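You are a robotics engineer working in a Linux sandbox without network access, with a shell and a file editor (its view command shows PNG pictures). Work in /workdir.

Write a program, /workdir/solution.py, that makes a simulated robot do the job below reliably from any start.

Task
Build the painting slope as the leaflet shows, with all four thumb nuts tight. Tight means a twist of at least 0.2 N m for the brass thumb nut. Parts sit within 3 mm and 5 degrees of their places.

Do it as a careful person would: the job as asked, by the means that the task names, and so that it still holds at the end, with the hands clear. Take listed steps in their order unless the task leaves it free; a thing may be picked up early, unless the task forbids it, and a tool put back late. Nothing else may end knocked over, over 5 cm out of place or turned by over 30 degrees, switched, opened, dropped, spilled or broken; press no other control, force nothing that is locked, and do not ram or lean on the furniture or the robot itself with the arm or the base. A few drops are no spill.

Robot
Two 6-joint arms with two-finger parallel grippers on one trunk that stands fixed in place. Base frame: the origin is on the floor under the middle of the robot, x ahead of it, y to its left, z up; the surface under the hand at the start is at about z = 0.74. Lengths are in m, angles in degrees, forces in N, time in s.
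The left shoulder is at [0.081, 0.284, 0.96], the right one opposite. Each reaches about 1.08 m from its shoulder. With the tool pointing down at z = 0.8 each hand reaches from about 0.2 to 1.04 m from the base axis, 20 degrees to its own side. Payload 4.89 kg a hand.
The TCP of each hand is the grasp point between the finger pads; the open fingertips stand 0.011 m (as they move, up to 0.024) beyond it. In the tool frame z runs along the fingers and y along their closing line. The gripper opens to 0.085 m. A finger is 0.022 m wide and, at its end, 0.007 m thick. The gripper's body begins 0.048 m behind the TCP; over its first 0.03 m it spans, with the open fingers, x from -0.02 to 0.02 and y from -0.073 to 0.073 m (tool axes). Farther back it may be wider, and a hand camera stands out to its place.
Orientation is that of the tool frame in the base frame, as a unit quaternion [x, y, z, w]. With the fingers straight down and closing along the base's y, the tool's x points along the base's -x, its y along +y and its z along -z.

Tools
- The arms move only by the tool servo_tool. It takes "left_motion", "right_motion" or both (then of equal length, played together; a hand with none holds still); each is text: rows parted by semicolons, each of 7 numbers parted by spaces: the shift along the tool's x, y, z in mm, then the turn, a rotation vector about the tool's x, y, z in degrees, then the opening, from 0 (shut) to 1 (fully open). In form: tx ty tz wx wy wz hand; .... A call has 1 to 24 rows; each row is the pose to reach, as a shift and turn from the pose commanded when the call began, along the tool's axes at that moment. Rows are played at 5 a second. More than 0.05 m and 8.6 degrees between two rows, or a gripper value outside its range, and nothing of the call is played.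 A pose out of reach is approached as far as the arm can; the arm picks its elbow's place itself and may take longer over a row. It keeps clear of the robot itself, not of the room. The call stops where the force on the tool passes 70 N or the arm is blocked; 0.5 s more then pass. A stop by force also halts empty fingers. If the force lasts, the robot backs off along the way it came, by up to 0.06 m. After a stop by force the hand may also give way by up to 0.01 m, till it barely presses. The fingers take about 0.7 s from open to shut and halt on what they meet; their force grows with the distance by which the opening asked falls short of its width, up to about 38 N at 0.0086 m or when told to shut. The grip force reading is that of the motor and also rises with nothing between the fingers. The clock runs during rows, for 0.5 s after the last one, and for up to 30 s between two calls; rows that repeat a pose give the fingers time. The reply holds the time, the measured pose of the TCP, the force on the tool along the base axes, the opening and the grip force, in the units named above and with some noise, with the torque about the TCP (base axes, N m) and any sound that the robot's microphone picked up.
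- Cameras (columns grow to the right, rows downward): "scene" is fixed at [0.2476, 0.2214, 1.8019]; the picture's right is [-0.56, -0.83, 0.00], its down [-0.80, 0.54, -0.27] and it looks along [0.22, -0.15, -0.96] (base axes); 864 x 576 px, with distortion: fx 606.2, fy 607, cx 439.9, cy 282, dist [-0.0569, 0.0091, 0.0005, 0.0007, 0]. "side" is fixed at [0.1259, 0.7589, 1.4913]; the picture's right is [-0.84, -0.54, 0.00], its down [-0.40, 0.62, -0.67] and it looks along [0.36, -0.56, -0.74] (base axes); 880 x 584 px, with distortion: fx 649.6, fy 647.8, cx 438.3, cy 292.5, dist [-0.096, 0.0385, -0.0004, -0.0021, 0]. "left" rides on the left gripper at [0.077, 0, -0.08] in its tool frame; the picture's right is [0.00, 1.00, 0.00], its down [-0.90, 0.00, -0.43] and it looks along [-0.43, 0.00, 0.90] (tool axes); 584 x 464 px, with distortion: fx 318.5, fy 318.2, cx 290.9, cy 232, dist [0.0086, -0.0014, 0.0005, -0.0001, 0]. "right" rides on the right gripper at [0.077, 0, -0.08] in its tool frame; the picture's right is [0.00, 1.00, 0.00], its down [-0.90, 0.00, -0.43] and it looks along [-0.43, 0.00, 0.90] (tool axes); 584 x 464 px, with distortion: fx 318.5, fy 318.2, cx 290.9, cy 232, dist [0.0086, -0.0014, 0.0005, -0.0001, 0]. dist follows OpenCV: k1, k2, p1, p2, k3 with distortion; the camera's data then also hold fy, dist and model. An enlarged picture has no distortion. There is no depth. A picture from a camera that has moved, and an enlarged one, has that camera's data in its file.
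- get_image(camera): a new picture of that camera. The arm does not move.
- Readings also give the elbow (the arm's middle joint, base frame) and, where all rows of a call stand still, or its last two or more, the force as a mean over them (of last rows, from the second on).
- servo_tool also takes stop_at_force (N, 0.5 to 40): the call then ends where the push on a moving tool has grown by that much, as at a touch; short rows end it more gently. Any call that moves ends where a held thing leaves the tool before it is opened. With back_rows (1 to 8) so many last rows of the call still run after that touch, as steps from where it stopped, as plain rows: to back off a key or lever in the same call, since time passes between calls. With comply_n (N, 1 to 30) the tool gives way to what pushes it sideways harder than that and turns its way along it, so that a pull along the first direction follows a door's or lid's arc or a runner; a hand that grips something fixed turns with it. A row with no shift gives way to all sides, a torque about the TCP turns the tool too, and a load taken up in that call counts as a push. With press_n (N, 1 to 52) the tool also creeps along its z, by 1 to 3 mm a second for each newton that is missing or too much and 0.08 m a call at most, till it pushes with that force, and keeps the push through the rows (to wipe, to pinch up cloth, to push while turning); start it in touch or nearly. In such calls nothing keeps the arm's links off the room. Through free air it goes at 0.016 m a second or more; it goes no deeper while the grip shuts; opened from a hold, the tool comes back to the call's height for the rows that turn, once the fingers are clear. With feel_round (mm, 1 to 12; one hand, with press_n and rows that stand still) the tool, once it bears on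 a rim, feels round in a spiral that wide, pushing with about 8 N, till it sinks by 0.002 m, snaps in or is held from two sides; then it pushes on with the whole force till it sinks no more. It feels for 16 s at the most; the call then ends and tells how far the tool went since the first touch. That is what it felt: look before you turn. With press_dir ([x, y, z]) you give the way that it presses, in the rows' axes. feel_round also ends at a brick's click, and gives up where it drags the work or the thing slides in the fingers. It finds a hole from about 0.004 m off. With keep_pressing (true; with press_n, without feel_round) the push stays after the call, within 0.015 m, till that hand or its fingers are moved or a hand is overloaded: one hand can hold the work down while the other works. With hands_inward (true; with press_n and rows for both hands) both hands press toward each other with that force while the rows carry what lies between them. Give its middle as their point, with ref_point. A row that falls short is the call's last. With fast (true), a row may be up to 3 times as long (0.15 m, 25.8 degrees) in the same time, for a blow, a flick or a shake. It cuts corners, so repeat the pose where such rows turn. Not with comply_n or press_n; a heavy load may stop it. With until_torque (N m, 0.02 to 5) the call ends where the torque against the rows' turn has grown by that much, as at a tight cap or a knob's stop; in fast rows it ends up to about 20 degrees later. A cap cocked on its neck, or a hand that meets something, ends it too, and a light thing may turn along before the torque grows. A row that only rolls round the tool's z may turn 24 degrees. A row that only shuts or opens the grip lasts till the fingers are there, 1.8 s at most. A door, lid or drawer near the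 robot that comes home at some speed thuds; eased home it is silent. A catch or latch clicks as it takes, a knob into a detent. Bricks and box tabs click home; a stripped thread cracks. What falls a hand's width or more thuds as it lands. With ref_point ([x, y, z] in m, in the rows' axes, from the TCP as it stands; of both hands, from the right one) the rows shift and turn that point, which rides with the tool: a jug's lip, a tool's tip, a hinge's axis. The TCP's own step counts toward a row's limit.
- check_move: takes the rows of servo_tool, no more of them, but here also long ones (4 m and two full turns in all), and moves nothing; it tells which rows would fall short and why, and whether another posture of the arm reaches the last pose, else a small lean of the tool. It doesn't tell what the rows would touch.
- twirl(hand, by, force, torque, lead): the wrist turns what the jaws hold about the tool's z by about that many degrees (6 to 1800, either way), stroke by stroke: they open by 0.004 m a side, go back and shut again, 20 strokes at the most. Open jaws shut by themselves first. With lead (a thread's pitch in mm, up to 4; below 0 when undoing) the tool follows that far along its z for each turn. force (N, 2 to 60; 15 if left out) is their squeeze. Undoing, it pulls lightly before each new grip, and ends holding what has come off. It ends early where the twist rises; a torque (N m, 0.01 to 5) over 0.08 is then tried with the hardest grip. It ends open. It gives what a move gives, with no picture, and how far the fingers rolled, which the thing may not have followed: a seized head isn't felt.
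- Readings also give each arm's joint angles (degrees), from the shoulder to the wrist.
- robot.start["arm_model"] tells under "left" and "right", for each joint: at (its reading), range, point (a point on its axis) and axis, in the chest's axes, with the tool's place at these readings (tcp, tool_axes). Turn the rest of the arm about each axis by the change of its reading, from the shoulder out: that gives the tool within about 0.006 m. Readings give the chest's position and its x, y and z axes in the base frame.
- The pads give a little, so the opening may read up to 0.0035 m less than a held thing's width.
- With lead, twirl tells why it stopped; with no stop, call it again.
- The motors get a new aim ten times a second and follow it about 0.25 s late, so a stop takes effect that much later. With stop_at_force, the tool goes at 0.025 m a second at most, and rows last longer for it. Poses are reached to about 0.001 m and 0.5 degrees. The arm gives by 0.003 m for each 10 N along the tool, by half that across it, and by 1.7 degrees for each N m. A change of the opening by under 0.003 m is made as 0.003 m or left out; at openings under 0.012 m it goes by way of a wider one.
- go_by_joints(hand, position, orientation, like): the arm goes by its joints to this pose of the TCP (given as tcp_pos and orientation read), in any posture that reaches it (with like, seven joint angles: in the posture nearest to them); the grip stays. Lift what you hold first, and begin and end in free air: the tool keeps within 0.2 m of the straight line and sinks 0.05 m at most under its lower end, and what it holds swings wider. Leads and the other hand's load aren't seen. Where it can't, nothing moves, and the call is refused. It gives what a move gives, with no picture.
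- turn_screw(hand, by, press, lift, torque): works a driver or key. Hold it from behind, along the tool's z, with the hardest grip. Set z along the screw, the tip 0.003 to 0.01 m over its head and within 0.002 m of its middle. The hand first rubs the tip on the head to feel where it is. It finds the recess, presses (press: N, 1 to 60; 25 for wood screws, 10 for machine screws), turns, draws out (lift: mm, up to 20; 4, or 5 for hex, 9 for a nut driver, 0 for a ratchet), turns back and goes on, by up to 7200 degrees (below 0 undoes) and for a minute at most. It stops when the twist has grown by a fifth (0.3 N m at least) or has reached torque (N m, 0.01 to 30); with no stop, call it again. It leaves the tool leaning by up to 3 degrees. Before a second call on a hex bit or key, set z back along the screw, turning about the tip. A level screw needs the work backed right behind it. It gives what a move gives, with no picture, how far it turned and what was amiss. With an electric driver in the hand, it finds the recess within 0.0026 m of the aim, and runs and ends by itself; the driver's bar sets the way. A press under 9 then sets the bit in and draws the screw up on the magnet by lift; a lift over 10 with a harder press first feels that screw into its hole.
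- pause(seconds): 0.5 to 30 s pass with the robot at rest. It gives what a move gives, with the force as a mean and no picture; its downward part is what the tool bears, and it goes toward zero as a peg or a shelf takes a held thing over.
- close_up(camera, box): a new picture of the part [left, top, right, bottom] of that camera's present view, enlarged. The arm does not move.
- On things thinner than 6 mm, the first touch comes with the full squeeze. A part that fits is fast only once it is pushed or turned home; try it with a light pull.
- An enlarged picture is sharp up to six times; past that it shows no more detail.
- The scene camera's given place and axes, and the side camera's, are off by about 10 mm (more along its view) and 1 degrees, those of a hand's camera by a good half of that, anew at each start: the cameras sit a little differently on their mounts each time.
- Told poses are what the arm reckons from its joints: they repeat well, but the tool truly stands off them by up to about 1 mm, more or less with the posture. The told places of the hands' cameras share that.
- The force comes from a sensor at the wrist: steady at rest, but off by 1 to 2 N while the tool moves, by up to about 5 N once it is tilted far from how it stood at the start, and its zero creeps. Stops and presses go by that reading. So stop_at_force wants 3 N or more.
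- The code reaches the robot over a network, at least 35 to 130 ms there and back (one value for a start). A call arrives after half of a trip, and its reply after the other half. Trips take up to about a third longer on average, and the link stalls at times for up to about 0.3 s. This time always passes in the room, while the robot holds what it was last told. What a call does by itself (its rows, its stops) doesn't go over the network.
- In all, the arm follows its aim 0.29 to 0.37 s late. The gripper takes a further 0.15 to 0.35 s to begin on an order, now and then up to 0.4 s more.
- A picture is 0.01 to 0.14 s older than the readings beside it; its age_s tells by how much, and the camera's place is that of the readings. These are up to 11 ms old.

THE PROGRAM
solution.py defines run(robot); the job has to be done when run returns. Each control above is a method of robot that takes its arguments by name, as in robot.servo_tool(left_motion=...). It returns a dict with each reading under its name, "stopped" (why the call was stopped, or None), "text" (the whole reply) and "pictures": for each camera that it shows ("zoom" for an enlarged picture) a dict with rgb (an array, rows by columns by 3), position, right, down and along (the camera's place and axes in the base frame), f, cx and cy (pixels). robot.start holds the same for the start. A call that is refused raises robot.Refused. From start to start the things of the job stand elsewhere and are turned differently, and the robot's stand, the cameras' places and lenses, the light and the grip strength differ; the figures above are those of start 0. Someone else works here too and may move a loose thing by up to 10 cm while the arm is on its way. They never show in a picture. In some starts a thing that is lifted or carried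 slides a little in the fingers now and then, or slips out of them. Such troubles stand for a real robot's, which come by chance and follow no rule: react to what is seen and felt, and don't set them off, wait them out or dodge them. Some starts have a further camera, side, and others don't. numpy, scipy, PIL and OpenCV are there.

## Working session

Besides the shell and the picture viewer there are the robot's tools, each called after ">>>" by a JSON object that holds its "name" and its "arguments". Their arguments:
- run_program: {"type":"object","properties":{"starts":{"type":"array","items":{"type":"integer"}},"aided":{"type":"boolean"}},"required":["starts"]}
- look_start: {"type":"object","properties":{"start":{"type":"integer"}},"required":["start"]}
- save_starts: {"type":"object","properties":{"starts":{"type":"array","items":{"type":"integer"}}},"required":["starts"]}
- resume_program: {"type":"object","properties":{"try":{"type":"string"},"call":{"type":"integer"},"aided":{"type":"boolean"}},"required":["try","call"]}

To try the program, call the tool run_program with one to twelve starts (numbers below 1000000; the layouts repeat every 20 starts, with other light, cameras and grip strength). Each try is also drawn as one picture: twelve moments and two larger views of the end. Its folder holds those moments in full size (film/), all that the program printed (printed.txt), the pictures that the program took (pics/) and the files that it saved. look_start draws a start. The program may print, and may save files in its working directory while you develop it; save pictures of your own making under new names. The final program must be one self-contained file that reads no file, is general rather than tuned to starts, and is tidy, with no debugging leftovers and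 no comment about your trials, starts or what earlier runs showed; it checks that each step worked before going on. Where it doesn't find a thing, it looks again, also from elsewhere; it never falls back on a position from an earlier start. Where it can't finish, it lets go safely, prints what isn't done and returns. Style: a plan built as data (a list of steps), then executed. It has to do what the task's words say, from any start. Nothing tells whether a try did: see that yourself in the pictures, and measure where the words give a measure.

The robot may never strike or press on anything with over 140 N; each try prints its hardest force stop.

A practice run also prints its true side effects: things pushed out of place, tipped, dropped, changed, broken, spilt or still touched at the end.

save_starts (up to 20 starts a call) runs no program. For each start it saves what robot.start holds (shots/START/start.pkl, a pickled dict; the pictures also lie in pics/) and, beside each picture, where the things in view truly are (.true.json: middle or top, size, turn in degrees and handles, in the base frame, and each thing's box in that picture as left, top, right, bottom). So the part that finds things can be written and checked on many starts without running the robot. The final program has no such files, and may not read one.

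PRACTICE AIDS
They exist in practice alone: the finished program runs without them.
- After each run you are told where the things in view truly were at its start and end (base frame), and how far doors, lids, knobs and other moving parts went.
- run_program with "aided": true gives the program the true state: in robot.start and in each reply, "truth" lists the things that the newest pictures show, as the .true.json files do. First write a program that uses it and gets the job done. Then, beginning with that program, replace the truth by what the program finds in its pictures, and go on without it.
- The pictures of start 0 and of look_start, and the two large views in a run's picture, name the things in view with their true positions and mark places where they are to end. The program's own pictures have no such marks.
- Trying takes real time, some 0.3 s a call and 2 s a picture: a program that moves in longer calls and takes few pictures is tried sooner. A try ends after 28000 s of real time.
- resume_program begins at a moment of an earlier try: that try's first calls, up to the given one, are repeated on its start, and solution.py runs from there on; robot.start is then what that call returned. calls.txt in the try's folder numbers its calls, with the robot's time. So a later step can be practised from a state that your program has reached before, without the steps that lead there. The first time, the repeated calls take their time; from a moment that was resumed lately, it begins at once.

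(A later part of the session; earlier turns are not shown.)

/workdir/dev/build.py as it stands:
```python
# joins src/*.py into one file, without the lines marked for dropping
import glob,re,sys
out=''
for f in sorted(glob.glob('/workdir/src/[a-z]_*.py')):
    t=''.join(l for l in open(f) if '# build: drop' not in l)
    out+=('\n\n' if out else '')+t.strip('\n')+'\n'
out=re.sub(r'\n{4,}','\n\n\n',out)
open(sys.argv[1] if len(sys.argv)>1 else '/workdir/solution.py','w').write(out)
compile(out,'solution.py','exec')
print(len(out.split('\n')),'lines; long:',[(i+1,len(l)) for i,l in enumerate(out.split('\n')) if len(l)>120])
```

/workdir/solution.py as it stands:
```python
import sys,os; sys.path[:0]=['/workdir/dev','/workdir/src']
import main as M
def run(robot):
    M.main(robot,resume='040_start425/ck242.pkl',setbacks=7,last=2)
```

```bash
cd /workdir; grep -v "loose slat\|loose nut\|loose thi\|loose tie\|stays\|^work \|^off\|^down\|^again\|^way\|^seated" runs/041_start425/out.txt | cut -c1-160; python dev/build.py; python dev/build.py /tmp/sol.py; python /tmp/unused.py; wc -l solution.py; cp solution.py /tmp/solution_042.py; cp -r src /tmp/src_v13; grep -n "note(\|checkpoint" solution.py
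```

```text
== 1 cheek 2 call 242  real 0 cpu 1
inspected right cheek 0.68 [663.76 -57.92 764.89] [-0.13  0.21  0.42] 76.38
inspected right cheek 0.52 [664.58 -73.97 761.74] [ 0.74  7.45 -3.15] 81.44
cheek 2: the cheek is not where it was seen
== 1 cheek 2 call 255 lost real 36 cpu 6
  loose cheek [663.02 -72.37 763.65] 89.74 -1.52
== 1 cheek 2 call 292  real 118 cpu 30
inspected left cheek 0.65 [663.11 -72.16 764.18] [0.09 0.21 0.53] 89.86
grasp left 1794.75 False 61.45 [ 24.27  16.36  24.73 -90.    -0.    -0.  ] -1.43 2.08
gap 49.1 49.45 [-0.24 -0.99  1.19]
held 0.9 0.62 [-0.33  0.02 -0.03  0.01  0.02 -0.02] 49.1 262
laid [654.14  25.35 805.05] 50.0
inspected left cheek 0.2 [654.69  21.8  807.1 ] [ 0.55 -3.54  2.05] 39.71
cheek 2: the cheek is not where it was seen
== 1 cheek 2 call 312 lost real 169 cpu 36
  loose cheek [657.5   10.34 774.38] 89.95 3.23
== 1 cheek 2 call 349  real 249 cpu 55
inspected left cheek 0.7 [656.12  10.73 775.57] [-1.38  0.38  1.19] 89.83
grasp left 1712.24 False 51.34 [-54.54  17.88   8.67 -90.    -0.    -0.  ] 3.2 0.2
gap 38.6 39.34 [-0.27 -0.9   1.21]
held 0.84 0.88 [-0.04 -0.22 -0.4  -0.01  0.14 -0.01] 38.6 215
held 0.87 0.79 [-0.04 -0.04 -0.01 -0.03 -0.03  0.  ] 38.6 215
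gap 14.0 14 [-3.16 -0.83  0.29]
held 0.79 0.88 [ 0.16  0.16 -0.08 -0.21 -0.08  0.15] 14.0 204
held 0.77 0.89 [ 0.04  0.02  0.   -0.04 -0.03  0.05] 14.0 203
held 0.8 0.81 [ 0.    0.01 -0.01  0.02 -0.01 -0.01] 14.0 203
held 0.77 0.83 [ 0.    0.01 -0.01  0.01  0.01 -0.  ] 14.0 203
held 0.78 0.83 [ 0.03 -0.02  0.01  0.02  0.07 -0.  ] 14.0 202
cheek 2: in place
== 2 tie bar call 388  real 341 cpu 59
inspected right tie bar 0.9 [ 778.16 -272.95  761.24] [-0.12  0.49  1.51] 4.75
grasp right 647.62 True 22 [-28.    0.   20.5   0.    0.    0. ] 90.8 4.75
gap 10.1 10 [-1.52 -0.51  0.36]
held 0.94 1.0 [-0.34  0.44 -0.53 -0.09  0.97  0.18] 10.1 49
held 0.93 1.0 [ 0.03 -0.07 -0.06  0.01 -0.16 -0.04] 10.1 49
held 0.9 1.0 [-0.03 -0.06 -0.02  0.01 -0.12 -0.04] 10.1 48
held 0.88 1.0 [ 0.06 -0.05 -0.    0.01 -0.   -0.06] 10.1 48
tie bar: in place
== 3 slat 1 call 413  real 395 cpu 62
2026 lines; long: []
2026 lines; long: []
def run
undefined set()
2025 solution.py
```

>>> {"name": "run_program", "arguments": {"starts": [640,641,642,643,644,645,646,647,648,649], "aided": false}}

```text
start 640: the program ran to its end; ended at 2015 s after 603 calls; force stops 0; side effects: none; picture: runs/042_start640/film.png
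truly, at the start (base frame, m): slope base middle [0.565, 0.105, 0.758], turned -90.0 degrees; sloping cheek middle [0.55, -0.07, 0.793], turned -90.0 degrees; sloping cheek middle [0.55, -0.125, 0.793], turned -90.0 degrees; notched tie bar middle [0.55, -0.175, 0.761], turned 0.0 degrees; beech slat middle [0.54, 0.268, 0.753], turned 0.0 degrees; beech slat middle [0.54, 0.317, 0.753], turned 0.0 degrees; beech slat middle [0.54, 0.366, 0.753], turned 0.0 degrees; beech slat middle [0.54, 0.415, 0.753], turned 0.0 degrees; beech slat middle [0.461, 0.486, 0.753], turned 171.0 degrees; thick ledge middle [0.415, 0.105, 0.761], turned -90.0 degrees; thin rail middle [0.322, 0.246, 0.751], turned -92.0 degrees; brass thumb nut middle [0.4, -0.23, 0.756], turned 90.0 degrees; brass thumb nut middle [0.348, -0.138, 0.756], turned -74.0 degrees; brass thumb nut middle [0.53, -0.23, 0.756], turned 90.0 degrees; brass thumb nut middle [0.661, -0.214, 0.756], turned -143.0 degrees; blue painting shirt middle [0.545, 0.65, 0.77], its own corners (two of the hem, then the upper outer ends) [[0.622, 0.629, 0.742], [0.556, 0.679, 0.744], [0.557, 0.736, 0.741], [0.6, 0.561, 0.741]], the middle of its top edge [0.446, 0.675, 0.749], 18% lying open
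truly, at the end (base frame, m): slope base middle [0.565, 0.105, 0.758], turned -90.0 degrees; sloping cheek middle [0.565, 0.195, 0.8], turned -90.0 degrees; sloping cheek middle [0.565, 0.015, 0.8], turned -90.0 degrees; notched tie bar middle [0.579, 0.105, 0.789], turned 90.0 degrees; beech slat middle [0.511, 0.105, 0.791], turned -90.0 degrees; beech slat middle [0.537, 0.105, 0.798], turned -90.0 degrees; beech slat middle [0.563, 0.105, 0.805], turned -90.0 degrees; beech slat middle [0.59, 0.105, 0.812], turned -90.0 degrees; beech slat middle [0.616, 0.104, 0.819], turned 90.0 degrees; thick ledge middle [0.483, 0.106, 0.795], turned -90.0 degrees; thin rail middle [0.647, 0.104, 0.825], turned -90.0 degrees; brass thumb nut middle [0.483, 0.016, 0.814], turned 113.0 degrees; brass thumb nut middle [0.483, 0.196, 0.814], turned -50.0 degrees; brass thumb nut middle [0.647, 0.015, 0.838], turned 114.0 degrees; brass thumb nut middle [0.647, 0.195, 0.838], turned -119.0 degrees; blue painting shirt middle [0.545, 0.65, 0.77], its own corners (two of the hem, then the upper outer ends) [[0.622, 0.629, 0.742], [0.556, 0.679, 0.744], [0.557, 0.736, 0.741], [0.6, 0.561, 0.741]], the middle of its top edge [0.446, 0.675, 0.749], 18% lying open
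cheek 1: in place
cheek 2: in place
tie bar: in place
slat 1: in place
slat 2: in place
slat 3: in place
slat 4: the slat is no longer where it was seen
slat 4: in place
slat 5: in place
thin rail: the thin rail did not come up
thin rail: in place
thick ledge: in place
thumb nut 1: in place
thumb nut 2: in place
thumb nut 3: in place
thumb nut 4: in place
The painting slope is built.

start 641: the program ran to its end; ended at 2013 s after 644 calls; force stops 0; side effects: none; picture: runs/042_start641/film.png
truly, at the start (base frame, m): slope base middle [0.706, 0.096, 0.758], turned 18.0 degrees; sloping cheek middle [0.664, -0.065, 0.793], turned -89.0 degrees; sloping cheek middle [0.665, -0.12, 0.793], turned -89.0 degrees; notched tie bar middle [0.666, -0.17, 0.761], turned 1.0 degrees; beech slat middle [0.649, 0.272, 0.753], turned 1.0 degrees; beech slat middle [0.648, 0.321, 0.753], turned 1.0 degrees; beech slat middle [0.475, 0.314, 0.753], turned -83.0 degrees; beech slat middle [0.646, 0.419, 0.753], turned 1.0 degrees; beech slat middle [0.59, 0.502, 0.749], turned 1.0 degrees; thick ledge middle [0.526, 0.107, 0.761], turned -89.0 degrees; thin rail middle [0.473, 0.03, 0.755], turned -87.0 degrees; brass thumb nut middle [0.517, -0.228, 0.756], turned 91.0 degrees; brass thumb nut middle [0.446, -0.258, 0.752], turned -112.0 degrees; brass thumb nut middle [0.618, -0.231, 0.756], turned 105.0 degrees; brass thumb nut middle [0.737, -0.251, 0.756], turned 45.0 degrees; grey drawing board middle [0.621, 0.114, 0.748], turned -89.0 degrees
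truly, at the end (base frame, m): slope base middle [0.706, 0.096, 0.758], turned 18.0 degrees; sloping cheek middle [0.792, 0.124, 0.8], turned -162.0 degrees; sloping cheek middle [0.621, 0.069, 0.8], turned -162.0 degrees; notched tie bar middle [0.71, 0.084, 0.789], turned 18.0 degrees; beech slat middle [0.706, 0.098, 0.805], turned 18.0 degrees; beech slat middle [0.714, 0.073, 0.812], turned 18.0 degrees; beech slat middle [0.698, 0.123, 0.798], turned 18.0 degrees; beech slat middle [0.722, 0.048, 0.819], turned 18.0 degrees; beech slat middle [0.69, 0.148, 0.791], turned 18.0 degrees; thick ledge middle [0.681, 0.174, 0.795], turned 18.0 degrees; thin rail middle [0.731, 0.019, 0.825], turned 18.0 degrees; brass thumb nut middle [0.595, 0.147, 0.814], turned 112.0 degrees; brass thumb nut middle [0.817, 0.046, 0.838], turned -95.0 degrees; brass thumb nut middle [0.766, 0.202, 0.814], turned 126.0 degrees; brass thumb nut middle [0.646, -0.009, 0.838], turned 69.0 degrees; clear pane middle [0.605, -0.545, 0.777], turned -90.0 degrees
cheek 1: in place
cheek 2: in place
tie bar: in place
slat 1: in place
slat 2: in place
slat 3: in place
slat 4: in place
slat 5: the fingers missed the slat
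slat 5: the fingers missed the slat
slat 5: in place
thin rail: in place
thick ledge: in place
thumb nut 1: in place
thumb nut 2: in place
thumb nut 3: the nut is no longer where it was seen
thumb nut 3: in place
thumb nut 4: in place
The painting slope is built.

start 642: the program ran to its end; ended at 1646 s after 485 calls; force stops 0; side effects: none; picture: runs/042_start642/film.png
truly, at the start (base frame, m): slope base middle [0.665, -0.045, 0.758], turned -90.0 degrees; sloping cheek middle [0.65, -0.22, 0.793], turned -90.0 degrees; sloping cheek middle [0.65, -0.275, 0.793], turned -90.0 degrees; notched tie bar middle [0.65, -0.325, 0.761], turned 0.0 degrees; beech slat middle [0.64, 0.118, 0.753], turned 0.0 degrees; beech slat middle [0.64, 0.167, 0.753], turned 0.0 degrees; beech slat middle [0.518, 0.215, 0.753], turned 174.0 degrees; beech slat middle [0.64, 0.265, 0.753], turned 0.0 degrees; beech slat middle [0.64, 0.314, 0.753], turned 0.0 degrees; thick ledge middle [0.515, -0.045, 0.761], turned -90.0 degrees; thin rail middle [0.462, -0.045, 0.755], turned -90.0 degrees; brass thumb nut middle [0.5, -0.38, 0.756], turned 90.0 degrees; brass thumb nut middle [0.443, -0.349, 0.756], turned 51.0 degrees; brass thumb nut middle [0.621, -0.372, 0.756], turned -103.0 degrees; brass thumb nut middle [0.597, -0.43, 0.749], turned -93.0 degrees; grey drawing board middle [0.61, -0.04, 0.748], turned -90.0 degrees
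truly, at the end (base frame, m): slope base middle [0.665, -0.045, 0.758], turned -90.0 degrees; sloping cheek middle [0.665, -0.135, 0.8], turned -90.0 degrees; sloping cheek middle [0.665, 0.045, 0.8], turned -90.0 degrees; notched tie bar middle [0.678, -0.045, 0.789], turned 90.0 degrees; beech slat middle [0.611, -0.045, 0.791], turned -90.0 degrees; beech slat middle [0.637, -0.045, 0.798], turned -90.0 degrees; beech slat middle [0.716, -0.046, 0.819], turned 90.0 degrees; beech slat middle [0.663, -0.045, 0.805], turned -90.0 degrees; beech slat middle [0.689, -0.045, 0.812], turned -90.0 degrees; thick ledge middle [0.583, -0.045, 0.795], turned -90.0 degrees; thin rail middle [0.746, -0.045, 0.825], turned -90.0 degrees; brass thumb nut middle [0.583, 0.045, 0.814], turned 114.0 degrees; brass thumb nut middle [0.583, -0.135, 0.814], turned 78.0 degrees; brass thumb nut middle [0.747, -0.135, 0.838], turned -76.0 degrees; brass thumb nut middle [0.747, 0.045, 0.838], turned -65.0 degrees; clear pane middle [0.605, -0.695, 0.777], turned -90.0 degrees
cheek 1: in place
cheek 2: in place
tie bar: in place
slat 1: in place
slat 2: in place
slat 3: in place
slat 4: in place
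slat 5: in place
thin rail: in place
thick ledge: in place
thumb nut 1: in place
thumb nut 2: in place
thumb nut 3: in place
thumb nut 4: in place
The painting slope is built.

start 643: the program ran to its end; ended at 1924 s after 543 calls; force stops 0; side effects: none; picture: runs/042_start643/film.png
truly, at the start (base frame, m): slope base middle [0.604, 0.018, 0.758], turned 9.0 degrees; sloping cheek middle [0.55, -0.17, 0.793], turned -90.0 degrees; sloping cheek middle [0.55, -0.225, 0.793], turned -90.0 degrees; notched tie bar middle [0.55, -0.275, 0.761], turned 0.0 degrees; beech slat middle [0.54, 0.168, 0.753], turned 0.0 degrees; beech slat middle [0.54, 0.217, 0.753], turned 0.0 degrees; beech slat middle [0.54, 0.266, 0.753], turned 0.0 degrees; beech slat middle [0.54, 0.315, 0.753], turned 0.0 degrees; beech slat middle [0.542, 0.426, 0.744], turned -11.0 degrees; thick ledge middle [0.415, 0.005, 0.761], turned -90.0 degrees; thin rail middle [0.362, 0.005, 0.755], turned -90.0 degrees; brass thumb nut middle [0.4, -0.33, 0.756], turned 90.0 degrees; brass thumb nut middle [0.681, -0.347, 0.756], turned 20.0 degrees; brass thumb nut middle [0.533, -0.358, 0.756], turned 125.0 degrees; brass thumb nut middle [0.63, -0.315, 0.756], turned 65.0 degrees; grey drawing board middle [0.51, 0.01, 0.748], turned -90.0 degrees
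truly, at the end (base frame, m): slope base middle [0.607, 0.019, 0.757], turned 8.0 degrees; sloping cheek middle [0.519, 0.006, 0.801], turned -172.0 degrees; sloping cheek middle [0.697, 0.031, 0.798], turned -172.0 degrees; notched tie bar middle [0.609, 0.006, 0.788], turned 8.0 degrees; beech slat middle [0.6, 0.073, 0.79], turned 8.0 degrees; beech slat middle [0.608, 0.021, 0.804], turned 8.0 degrees; beech slat middle [0.611, -0.005, 0.811], turned 8.0 degrees; beech slat middle [0.615, -0.032, 0.818], turned 8.0 degrees; beech slat middle [0.604, 0.047, 0.797], turned 8.0 degrees; thick ledge middle [0.596, 0.1, 0.794], turned 8.0 degrees; thin rail middle [0.618, -0.062, 0.824], turned -172.0 degrees; brass thumb nut middle [0.508, 0.088, 0.814], turned 109.0 degrees; brass thumb nut middle [0.708, -0.05, 0.836], turned 46.0 degrees; brass thumb nut middle [0.686, 0.113, 0.812], turned 143.0 degrees; brass thumb nut middle [0.53, -0.075, 0.838], turned 83.0 degrees; clear pane middle [0.505, -0.645, 0.777], turned -90.0 degrees
cheek 1: in place
cheek 2: in place
tie bar: in place
slat 1: in place
slat 2: in place
slat 3: in place
slat 4: in place
slat 5: in place
thin rail: in place
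thick ledge: in place
thumb nut 1: in place
thumb nut 2: in place
thumb nut 3: in place
thumb nut 4: the nut did not come up
thumb nut 4: in place
The painting slope is built.

start 644: the program ran to its end; ended at 2527 s after 905 calls; force stops 0; side effects: none; picture: runs/042_start644/film.png
truly, at the start (base frame, m): slope base middle [0.615, -0.045, 0.758], turned -90.0 degrees; sloping cheek middle [0.6, -0.22, 0.793], turned -90.0 degrees; sloping cheek middle [0.6, -0.275, 0.793], turned -90.0 degrees; notched tie bar middle [0.6, -0.325, 0.761], turned 0.0 degrees; beech slat middle [0.59, 0.118, 0.753], turned 0.0 degrees; beech slat middle [0.59, 0.167, 0.753], turned 0.0 degrees; beech slat middle [0.59, 0.216, 0.753], turned 0.0 degrees; beech slat middle [0.59, 0.265, 0.753], turned 0.0 degrees; beech slat middle [0.59, 0.314, 0.753], turned 0.0 degrees; thick ledge middle [0.465, -0.045, 0.761], turned -90.0 degrees; thin rail middle [0.399, -0.198, 0.755], turned -99.0 degrees; brass thumb nut middle [0.45, -0.38, 0.756], turned 90.0 degrees; brass thumb nut middle [0.459, -0.261, 0.756], turned 3.0 degrees; brass thumb nut middle [0.569, -0.396, 0.756], turned -93.0 degrees; brass thumb nut middle [0.692, -0.384, 0.756], turned 82.0 degrees; grey drawing board middle [0.56, -0.04, 0.748], turned -90.0 degrees
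truly, at the end (base frame, m): slope base middle [0.613, -0.047, 0.758], turned -91.0 degrees; sloping cheek middle [0.612, -0.137, 0.8], turned -91.0 degrees; sloping cheek middle [0.614, 0.043, 0.8], turned -91.0 degrees; notched tie bar middle [0.627, -0.047, 0.789], turned 89.0 degrees; beech slat middle [0.664, -0.047, 0.819], turned 89.0 degrees; beech slat middle [0.585, -0.046, 0.798], turned 89.0 degrees; beech slat middle [0.611, -0.047, 0.805], turned -91.0 degrees; beech slat middle [0.638, -0.047, 0.812], turned -91.0 degrees; beech slat middle [0.559, -0.046, 0.791], turned -91.0 degrees; thick ledge middle [0.531, -0.046, 0.795], turned -90.0 degrees; thin rail middle [0.695, -0.048, 0.825], turned -90.0 degrees; brass thumb nut middle [0.532, 0.044, 0.814], turned 140.0 degrees; brass thumb nut middle [0.53, -0.136, 0.814], turned 32.0 degrees; brass thumb nut middle [0.694, -0.137, 0.838], turned -76.0 degrees; brass thumb nut middle [0.696, 0.042, 0.838], turned 109.0 degrees; clear pane middle [0.555, -0.695, 0.777], turned -90.0 degrees
cheek 1: in place
cheek 2: in place
tie bar: in place
slat 1: the left arm was stopped: stopped in row 2 (left hand): the held thing left the tool; the commanded pose is now the measured one
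slat 1: the slat is no longer where it was seen
slat 1: the right arm was stopped: stopped in row 15 (right hand): the held thing left the tool; the commanded pose is now the measured one
slat 1: in place
slat 2: in place
slat 3: the left arm was stopped: stopped in row 22 (left hand): the held thing left the tool; the commanded pose is now the measured one
slat 3: in place
slat 4: the left arm was stopped: stopped in row 23 (left hand): the held thing left the tool; the commanded pose is now the measured one
slat 4: the right arm was stopped: stopped in row 7 (right hand): the force on the tool changed by as much as was asked; the commanded pose now lies on the row's line, as far along as the tool got
slat 4: in place
slat 5: the left arm was stopped: stopped in row 9 (left hand): the held thing left the tool; the commanded pose is now the measured one
slat 5: in place
thin rail: in place
thick ledge: in place
thumb nut 1: the right arm was stopped: stopped in row 6 (right hand): the held thing left the tool; the commanded pose is now the measured one
thumb nut 1: in place
thumb nut 2: in place
thumb nut 3: in place
thumb nut 4: in place
The painting slope is built.

start 645: the program ran to its end; ended at 1751 s after 520 calls; force stops 0; side effects: none; picture: runs/042_start645/film.png
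truly, at the start (base frame, m): slope base middle [0.665, 0.105, 0.758], turned -90.0 degrees; sloping cheek middle [0.65, -0.07, 0.793], turned -90.0 degrees; sloping cheek middle [0.65, -0.125, 0.793], turned -90.0 degrees; notched tie bar middle [0.777, -0.274, 0.761], turned 91.0 degrees; beech slat middle [0.64, 0.268, 0.753], turned 0.0 degrees; beech slat middle [0.64, 0.317, 0.753], turned 0.0 degrees; beech slat middle [0.64, 0.366, 0.753], turned 0.0 degrees; beech slat middle [0.64, 0.415, 0.753], turned 0.0 degrees; beech slat middle [0.716, 0.493, 0.753], turned 13.0 degrees; thick ledge middle [0.515, 0.105, 0.761], turned -90.0 degrees; thin rail middle [0.462, 0.105, 0.755], turned -90.0 degrees; brass thumb nut middle [0.5, -0.23, 0.756], turned 90.0 degrees; brass thumb nut middle [0.453, -0.113, 0.756], turned -177.0 degrees; brass thumb nut middle [0.601, -0.256, 0.756], turned 178.0 degrees; brass thumb nut middle [0.52, -0.132, 0.756], turned 159.0 degrees; grey drawing board middle [0.61, 0.11, 0.748], turned -90.0 degrees
truly, at the end (base frame, m): slope base middle [0.664, 0.104, 0.758], turned -90.0 degrees; sloping cheek middle [0.665, 0.194, 0.8], turned -90.0 degrees; sloping cheek middle [0.664, 0.015, 0.8], turned -90.0 degrees; notched tie bar middle [0.678, 0.104, 0.789], turned 90.0 degrees; beech slat middle [0.637, 0.104, 0.798], turned -90.0 degrees; beech slat middle [0.689, 0.104, 0.812], turned -90.0 degrees; beech slat middle [0.663, 0.104, 0.805], turned -90.0 degrees; beech slat middle [0.716, 0.104, 0.819], turned -90.0 degrees; beech slat middle [0.61, 0.104, 0.791], turned -90.0 degrees; thick ledge middle [0.582, 0.105, 0.795], turned -90.0 degrees; thin rail middle [0.747, 0.104, 0.825], turned -90.0 degrees; brass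 thumb nut middle [0.582, 0.015, 0.814], turned 127.0 degrees; brass thumb nut middle [0.583, 0.195, 0.814], turned -159.0 degrees; brass thumb nut middle [0.747, 0.194, 0.838], turned -161.0 degrees; brass thumb nut middle [0.746, 0.014, 0.838], turned -172.0 degrees; clear pane middle [0.605, -0.545, 0.777], turned -90.0 degrees
cheek 1: in place
cheek 2: in place
tie bar: in place
slat 1: in place
slat 2: in place
slat 3: in place
slat 4: in place
slat 5: in place
thin rail: in place
thick ledge: in place
thumb nut 1: the nut is no longer where it was seen
thumb nut 1: in place
thumb nut 2: in place
thumb nut 3: in place
thumb nut 4: in place
The painting slope is built.

start 646: the program ran to its end; ended at 1827 s after 585 calls; force stops 0; side effects: none; picture: runs/042_start646/film.png
truly, at the start (base frame, m): slope base middle [0.571, -0.002, 0.758], turned -175.0 degrees; sloping cheek middle [0.548, -0.172, 0.793], turned -88.0 degrees; sloping cheek middle [0.549, -0.227, 0.793], turned -88.0 degrees; notched tie bar middle [0.551, -0.277, 0.761], turned 2.0 degrees; beech slat middle [0.528, 0.165, 0.753], turned 2.0 degrees; beech slat middle [0.527, 0.214, 0.753], turned 2.0 degrees; beech slat middle [0.473, 0.255, 0.753], turned 177.0 degrees; beech slat middle [0.524, 0.312, 0.753], turned 2.0 degrees; beech slat middle [0.522, 0.361, 0.753], turned 2.0 degrees; thick ledge middle [0.408, -0.001, 0.761], turned -88.0 degrees; thin rail middle [0.355, -0.003, 0.755], turned -88.0 degrees; brass thumb nut middle [0.402, -0.337, 0.756], turned 92.0 degrees; brass thumb nut middle [0.68, -0.365, 0.756], turned -52.0 degrees; brass thumb nut middle [0.511, -0.332, 0.756], turned 12.0 degrees; brass thumb nut middle [0.38, -0.255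, 0.756], turned -125.0 degrees; grey drawing board middle [0.502, 0.006, 0.748], turned -88.0 degrees
truly, at the end (base frame, m): slope base middle [0.571, -0.001, 0.758], turned -175.0 degrees; sloping cheek middle [0.481, -0.009, 0.8], turned -175.0 degrees; sloping cheek middle [0.66, 0.006, 0.8], turned -175.0 degrees; notched tie bar middle [0.572, -0.015, 0.789], turned 5.0 degrees; beech slat middle [0.568, 0.026, 0.798], turned 5.0 degrees; beech slat middle [0.571, 0.0, 0.805], turned 5.0 degrees; beech slat middle [0.575, -0.052, 0.819], turned -175.0 degrees; beech slat middle [0.566, 0.053, 0.791], turned 5.0 degrees; beech slat middle [0.573, -0.026, 0.812], turned 5.0 degrees; thick ledge middle [0.564, 0.08, 0.795], turned -175.0 degrees; thin rail middle [0.577, -0.083, 0.825], turned -175.0 degrees; brass thumb nut middle [0.653, 0.088, 0.814], turned 125.0 degrees; brass thumb nut middle [0.667, -0.076, 0.838], turned -19.0 degrees; brass thumb nut middle [0.488, -0.091, 0.838], turned 34.0 degrees; brass thumb nut middle [0.474, 0.073, 0.814], turned -96.0 degrees; clear pane middle [0.505, -0.645, 0.777], turned -90.0 degrees
cheek 1: in place
cheek 2: in place
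tie bar: in place
slat 1: in place
slat 2: in place
slat 3: the left arm was stopped: stopped in row 1 (left hand): the held thing left the tool; the commanded pose is now the measured one
slat 3: in place
slat 4: in place
slat 5: in place
thin rail: in place
thick ledge: in place
thumb nut 1: in place
thumb nut 2: in place
thumb nut 3: the nut did not come up
thumb nut 3: in place
thumb nut 4: in place
The painting slope is built.

start 647: the program ran to its end; ended at 1833 s after 558 calls; force stops 0; side effects: none; picture: runs/042_start647/film.png
truly, at the start (base frame, m): slope base middle [0.752, -0.018, 0.757], turned 93.0 degrees; sloping cheek middle [0.65, -0.17, 0.793], turned -90.0 degrees; sloping cheek middle [0.65, -0.225, 0.793], turned -90.0 degrees; notched tie bar middle [0.65, -0.275, 0.761], turned 0.0 degrees; beech slat middle [0.64, 0.168, 0.753], turned 0.0 degrees; beech slat middle [0.64, 0.217, 0.753], turned 0.0 degrees; beech slat middle [0.64, 0.266, 0.753], turned 0.0 degrees; beech slat middle [0.64, 0.315, 0.753], turned 0.0 degrees; beech slat middle [0.64, 0.364, 0.753], turned 0.0 degrees; thick ledge middle [0.512, 0.022, 0.761], turned 84.0 degrees; thin rail middle [0.462, 0.005, 0.755], turned -90.0 degrees; brass thumb nut middle [0.5, -0.33, 0.756], turned 90.0 degrees; brass thumb nut middle [0.743, -0.329, 0.756], turned 27.0 degrees; brass thumb nut middle [0.605, -0.368, 0.756], turned 0.0 degrees; brass thumb nut middle [0.795, -0.318, 0.749], turned 89.0 degrees; grey drawing board middle [0.61, 0.01, 0.748], turned -90.0 degrees
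truly, at the end (base frame, m): slope base middle [0.751, -0.018, 0.757], turned 92.0 degrees; sloping cheek middle [0.755, -0.108, 0.799], turned -88.0 degrees; sloping cheek middle [0.749, 0.072, 0.799], turned -88.0 degrees; notched tie bar middle [0.765, -0.018, 0.787], turned 92.0 degrees; beech slat middle [0.724, -0.019, 0.797], turned 92.0 degrees; beech slat middle [0.75, -0.018, 0.804], turned -88.0 degrees; beech slat middle [0.777, -0.017, 0.811], turned -88.0 degrees; beech slat middle [0.698, -0.02, 0.791], turned -88.0 degrees; beech slat middle [0.803, -0.016, 0.817], turned -88.0 degrees; thick ledge middle [0.67, -0.021, 0.795], turned -88.0 degrees; thin rail middle [0.834, -0.016, 0.822], turned -88.0 degrees; brass thumb nut middle [0.674, -0.111, 0.814], turned 115.0 degrees; brass thumb nut middle [0.838, -0.105, 0.835], turned 55.0 degrees; brass thumb nut middle [0.667, 0.069, 0.814], turned 30.0 degrees; brass thumb nut middle [0.831, 0.075, 0.835], turned 117.0 degrees; grey drawing board middle [0.609, 0.01, 0.748], turned -90.0 degrees
cheek 1: in place
cheek 2: in place
tie bar: in place
slat 1: in place
slat 2: the left arm was stopped: stopped in row 6 (left hand): the held thing left the tool; the commanded pose is now the measured one
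slat 2: in place
slat 3: in place
slat 4: in place
slat 5: in place
thin rail: in place
thick ledge: in place
thumb nut 1: in place
thumb nut 2: in place
thumb nut 3: in place
thumb nut 4: in place
The painting slope is built.

start 648: the program ran to its end; ended at 1782 s after 555 calls; force stops 0; side effects: none; picture: runs/042_start648/film.png
truly, at the start (base frame, m): slope base middle [0.615, 0.105, 0.758], turned -90.0 degrees; sloping cheek middle [0.6, -0.07, 0.793], turned -90.0 degrees; sloping cheek middle [0.6, -0.125, 0.793], turned -90.0 degrees; notched tie bar middle [0.6, -0.175, 0.761], turned 0.0 degrees; beech slat middle [0.59, 0.268, 0.753], turned 0.0 degrees; beech slat middle [0.59, 0.317, 0.753], turned 0.0 degrees; beech slat middle [0.59, 0.366, 0.753], turned 0.0 degrees; beech slat middle [0.59, 0.415, 0.753], turned 0.0 degrees; beech slat middle [0.59, 0.464, 0.753], turned 0.0 degrees; thick ledge middle [0.465, 0.105, 0.761], turned -90.0 degrees; thin rail middle [0.41, -0.124, 0.755], turned -89.0 degrees; brass thumb nut middle [0.45, -0.23, 0.756], turned 90.0 degrees; brass thumb nut middle [0.46, -0.122, 0.756], turned 107.0 degrees; brass thumb nut middle [0.588, -0.24, 0.756], turned -15.0 degrees; brass thumb nut middle [0.718, -0.22, 0.756], turned 60.0 degrees; blue painting shirt middle [0.595, 0.65, 0.77], its own corners (two of the hem, then the upper outer ends) [[0.672, 0.629, 0.742], [0.606, 0.679, 0.744], [0.607, 0.736, 0.741], [0.65, 0.561, 0.741]], the middle of its top edge [0.496, 0.675, 0.749], 18% lying open
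truly, at the end (base frame, m): slope base middle [0.615, 0.104, 0.758], turned -90.0 degrees; sloping cheek middle [0.615, 0.194, 0.8], turned -90.0 degrees; sloping cheek middle [0.615, 0.014, 0.8], turned -90.0 degrees; notched tie bar middle [0.628, 0.104, 0.789], turned 90.0 degrees; beech slat middle [0.56, 0.104, 0.791], turned -90.0 degrees; beech slat middle [0.587, 0.104, 0.798], turned -90.0 degrees; beech slat middle [0.613, 0.104, 0.805], turned -90.0 degrees; beech slat middle [0.666, 0.104, 0.819], turned -90.0 degrees; beech slat middle [0.639, 0.104, 0.812], turned -90.0 degrees; thick ledge middle [0.532, 0.104, 0.795], turned -90.0 degrees; thin rail middle [0.696, 0.104, 0.825], turned -90.0 degrees; brass thumb nut middle [0.533, 0.014, 0.814], turned 122.0 degrees; brass thumb nut middle [0.533, 0.194, 0.814], turned 126.0 degrees; brass thumb nut middle [0.697, 0.014, 0.838], turned 12.0 degrees; brass thumb nut middle [0.697, 0.194, 0.838], turned 99.0 degrees; clear pane middle [0.555, -0.545, 0.777], turned -90.0 degrees
cheek 1: in place
cheek 2: in place
tie bar: in place
slat 1: in place
slat 2: in place
slat 3: in place
slat 4: in place
slat 5: in place
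thin rail: in place
thick ledge: in place
thumb nut 1: the right arm was stopped: stopped in row 2 (right hand): the held thing left the tool; the commanded pose is now the measured one
thumb nut 1: in place
thumb nut 2: in place
thumb nut 3: in place
thumb nut 4: in place
The painting slope is built.

start 649: the program ran to its end; ended at 1822 s after 505 calls; force stops 0; side effects: none; picture: runs/042_start649/film.png
truly, at the start (base frame, m): slope base middle [0.565, 0.105, 0.758], turned -90.0 degrees; sloping cheek middle [0.55, -0.07, 0.793], turned -90.0 degrees; sloping cheek middle [0.55, -0.125, 0.793], turned -90.0 degrees; notched tie bar middle [0.695, -0.177, 0.752], turned -91.0 degrees; beech slat middle [0.54, 0.268, 0.753], turned 0.0 degrees; beech slat middle [0.54, 0.317, 0.753], turned 0.0 degrees; beech slat middle [0.54, 0.366, 0.753], turned 0.0 degrees; beech slat middle [0.628, 0.514, 0.744], turned 4.0 degrees; beech slat middle [0.54, 0.464, 0.753], turned 0.0 degrees; thick ledge middle [0.415, 0.105, 0.761], turned -90.0 degrees; thin rail middle [0.342, 0.18, 0.755], turned 88.0 degrees; brass thumb nut middle [0.4, -0.23, 0.756], turned 90.0 degrees; brass thumb nut middle [0.458, -0.164, 0.756], turned 90.0 degrees; brass thumb nut middle [0.528, -0.267, 0.756], turned -141.0 degrees; brass thumb nut middle [0.339, -0.201, 0.756], turned 128.0 degrees; grey drawing board middle [0.51, 0.11, 0.748], turned -90.0 degrees
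truly, at the end (base frame, m): slope base middle [0.561, 0.107, 0.758], turned -90.0 degrees; sloping cheek middle [0.562, 0.197, 0.8], turned -90.0 degrees; sloping cheek middle [0.561, 0.017, 0.8], turned -90.0 degrees; notched tie bar middle [0.575, 0.107, 0.789], turned -90.0 degrees; beech slat middle [0.533, 0.107, 0.798], turned -90.0 degrees; beech slat middle [0.586, 0.107, 0.812], turned -90.0 degrees; beech slat middle [0.612, 0.107, 0.819], turned -90.0 degrees; beech slat middle [0.507, 0.107, 0.791], turned -90.0 degrees; beech slat middle [0.56, 0.107, 0.805], turned -90.0 degrees; thick ledge middle [0.479, 0.107, 0.795], turned -90.0 degrees; thin rail middle [0.643, 0.107, 0.825], turned -90.0 degrees; brass thumb nut middle [0.48, 0.197, 0.814], turned 110.0 degrees; brass thumb nut middle [0.643, 0.017, 0.838], turned 113.0 degrees; brass thumb nut middle [0.644, 0.197, 0.838], turned -120.0 degrees; brass thumb nut middle [0.479, 0.018, 0.814], turned 154.0 degrees; blue painting shirt middle [0.545, 0.65, 0.77], its own corners (two of the hem, then the upper outer ends) [[0.622, 0.629, 0.742], [0.556, 0.679, 0.744], [0.557, 0.736, 0.741], [0.6, 0.561, 0.741]], the middle of its top edge [0.446, 0.675, 0.749], 18% lying open
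cheek 1: in place
cheek 2: in place
tie bar: in place
slat 1: in place
slat 2: in place
slat 3: in place
slat 4: in place
slat 5: in place
thin rail: in place
thick ledge: in place
thumb nut 1: in place
thumb nut 2: in place
thumb nut 3: in place
thumb nut 4: in place
The painting slope is built.
```

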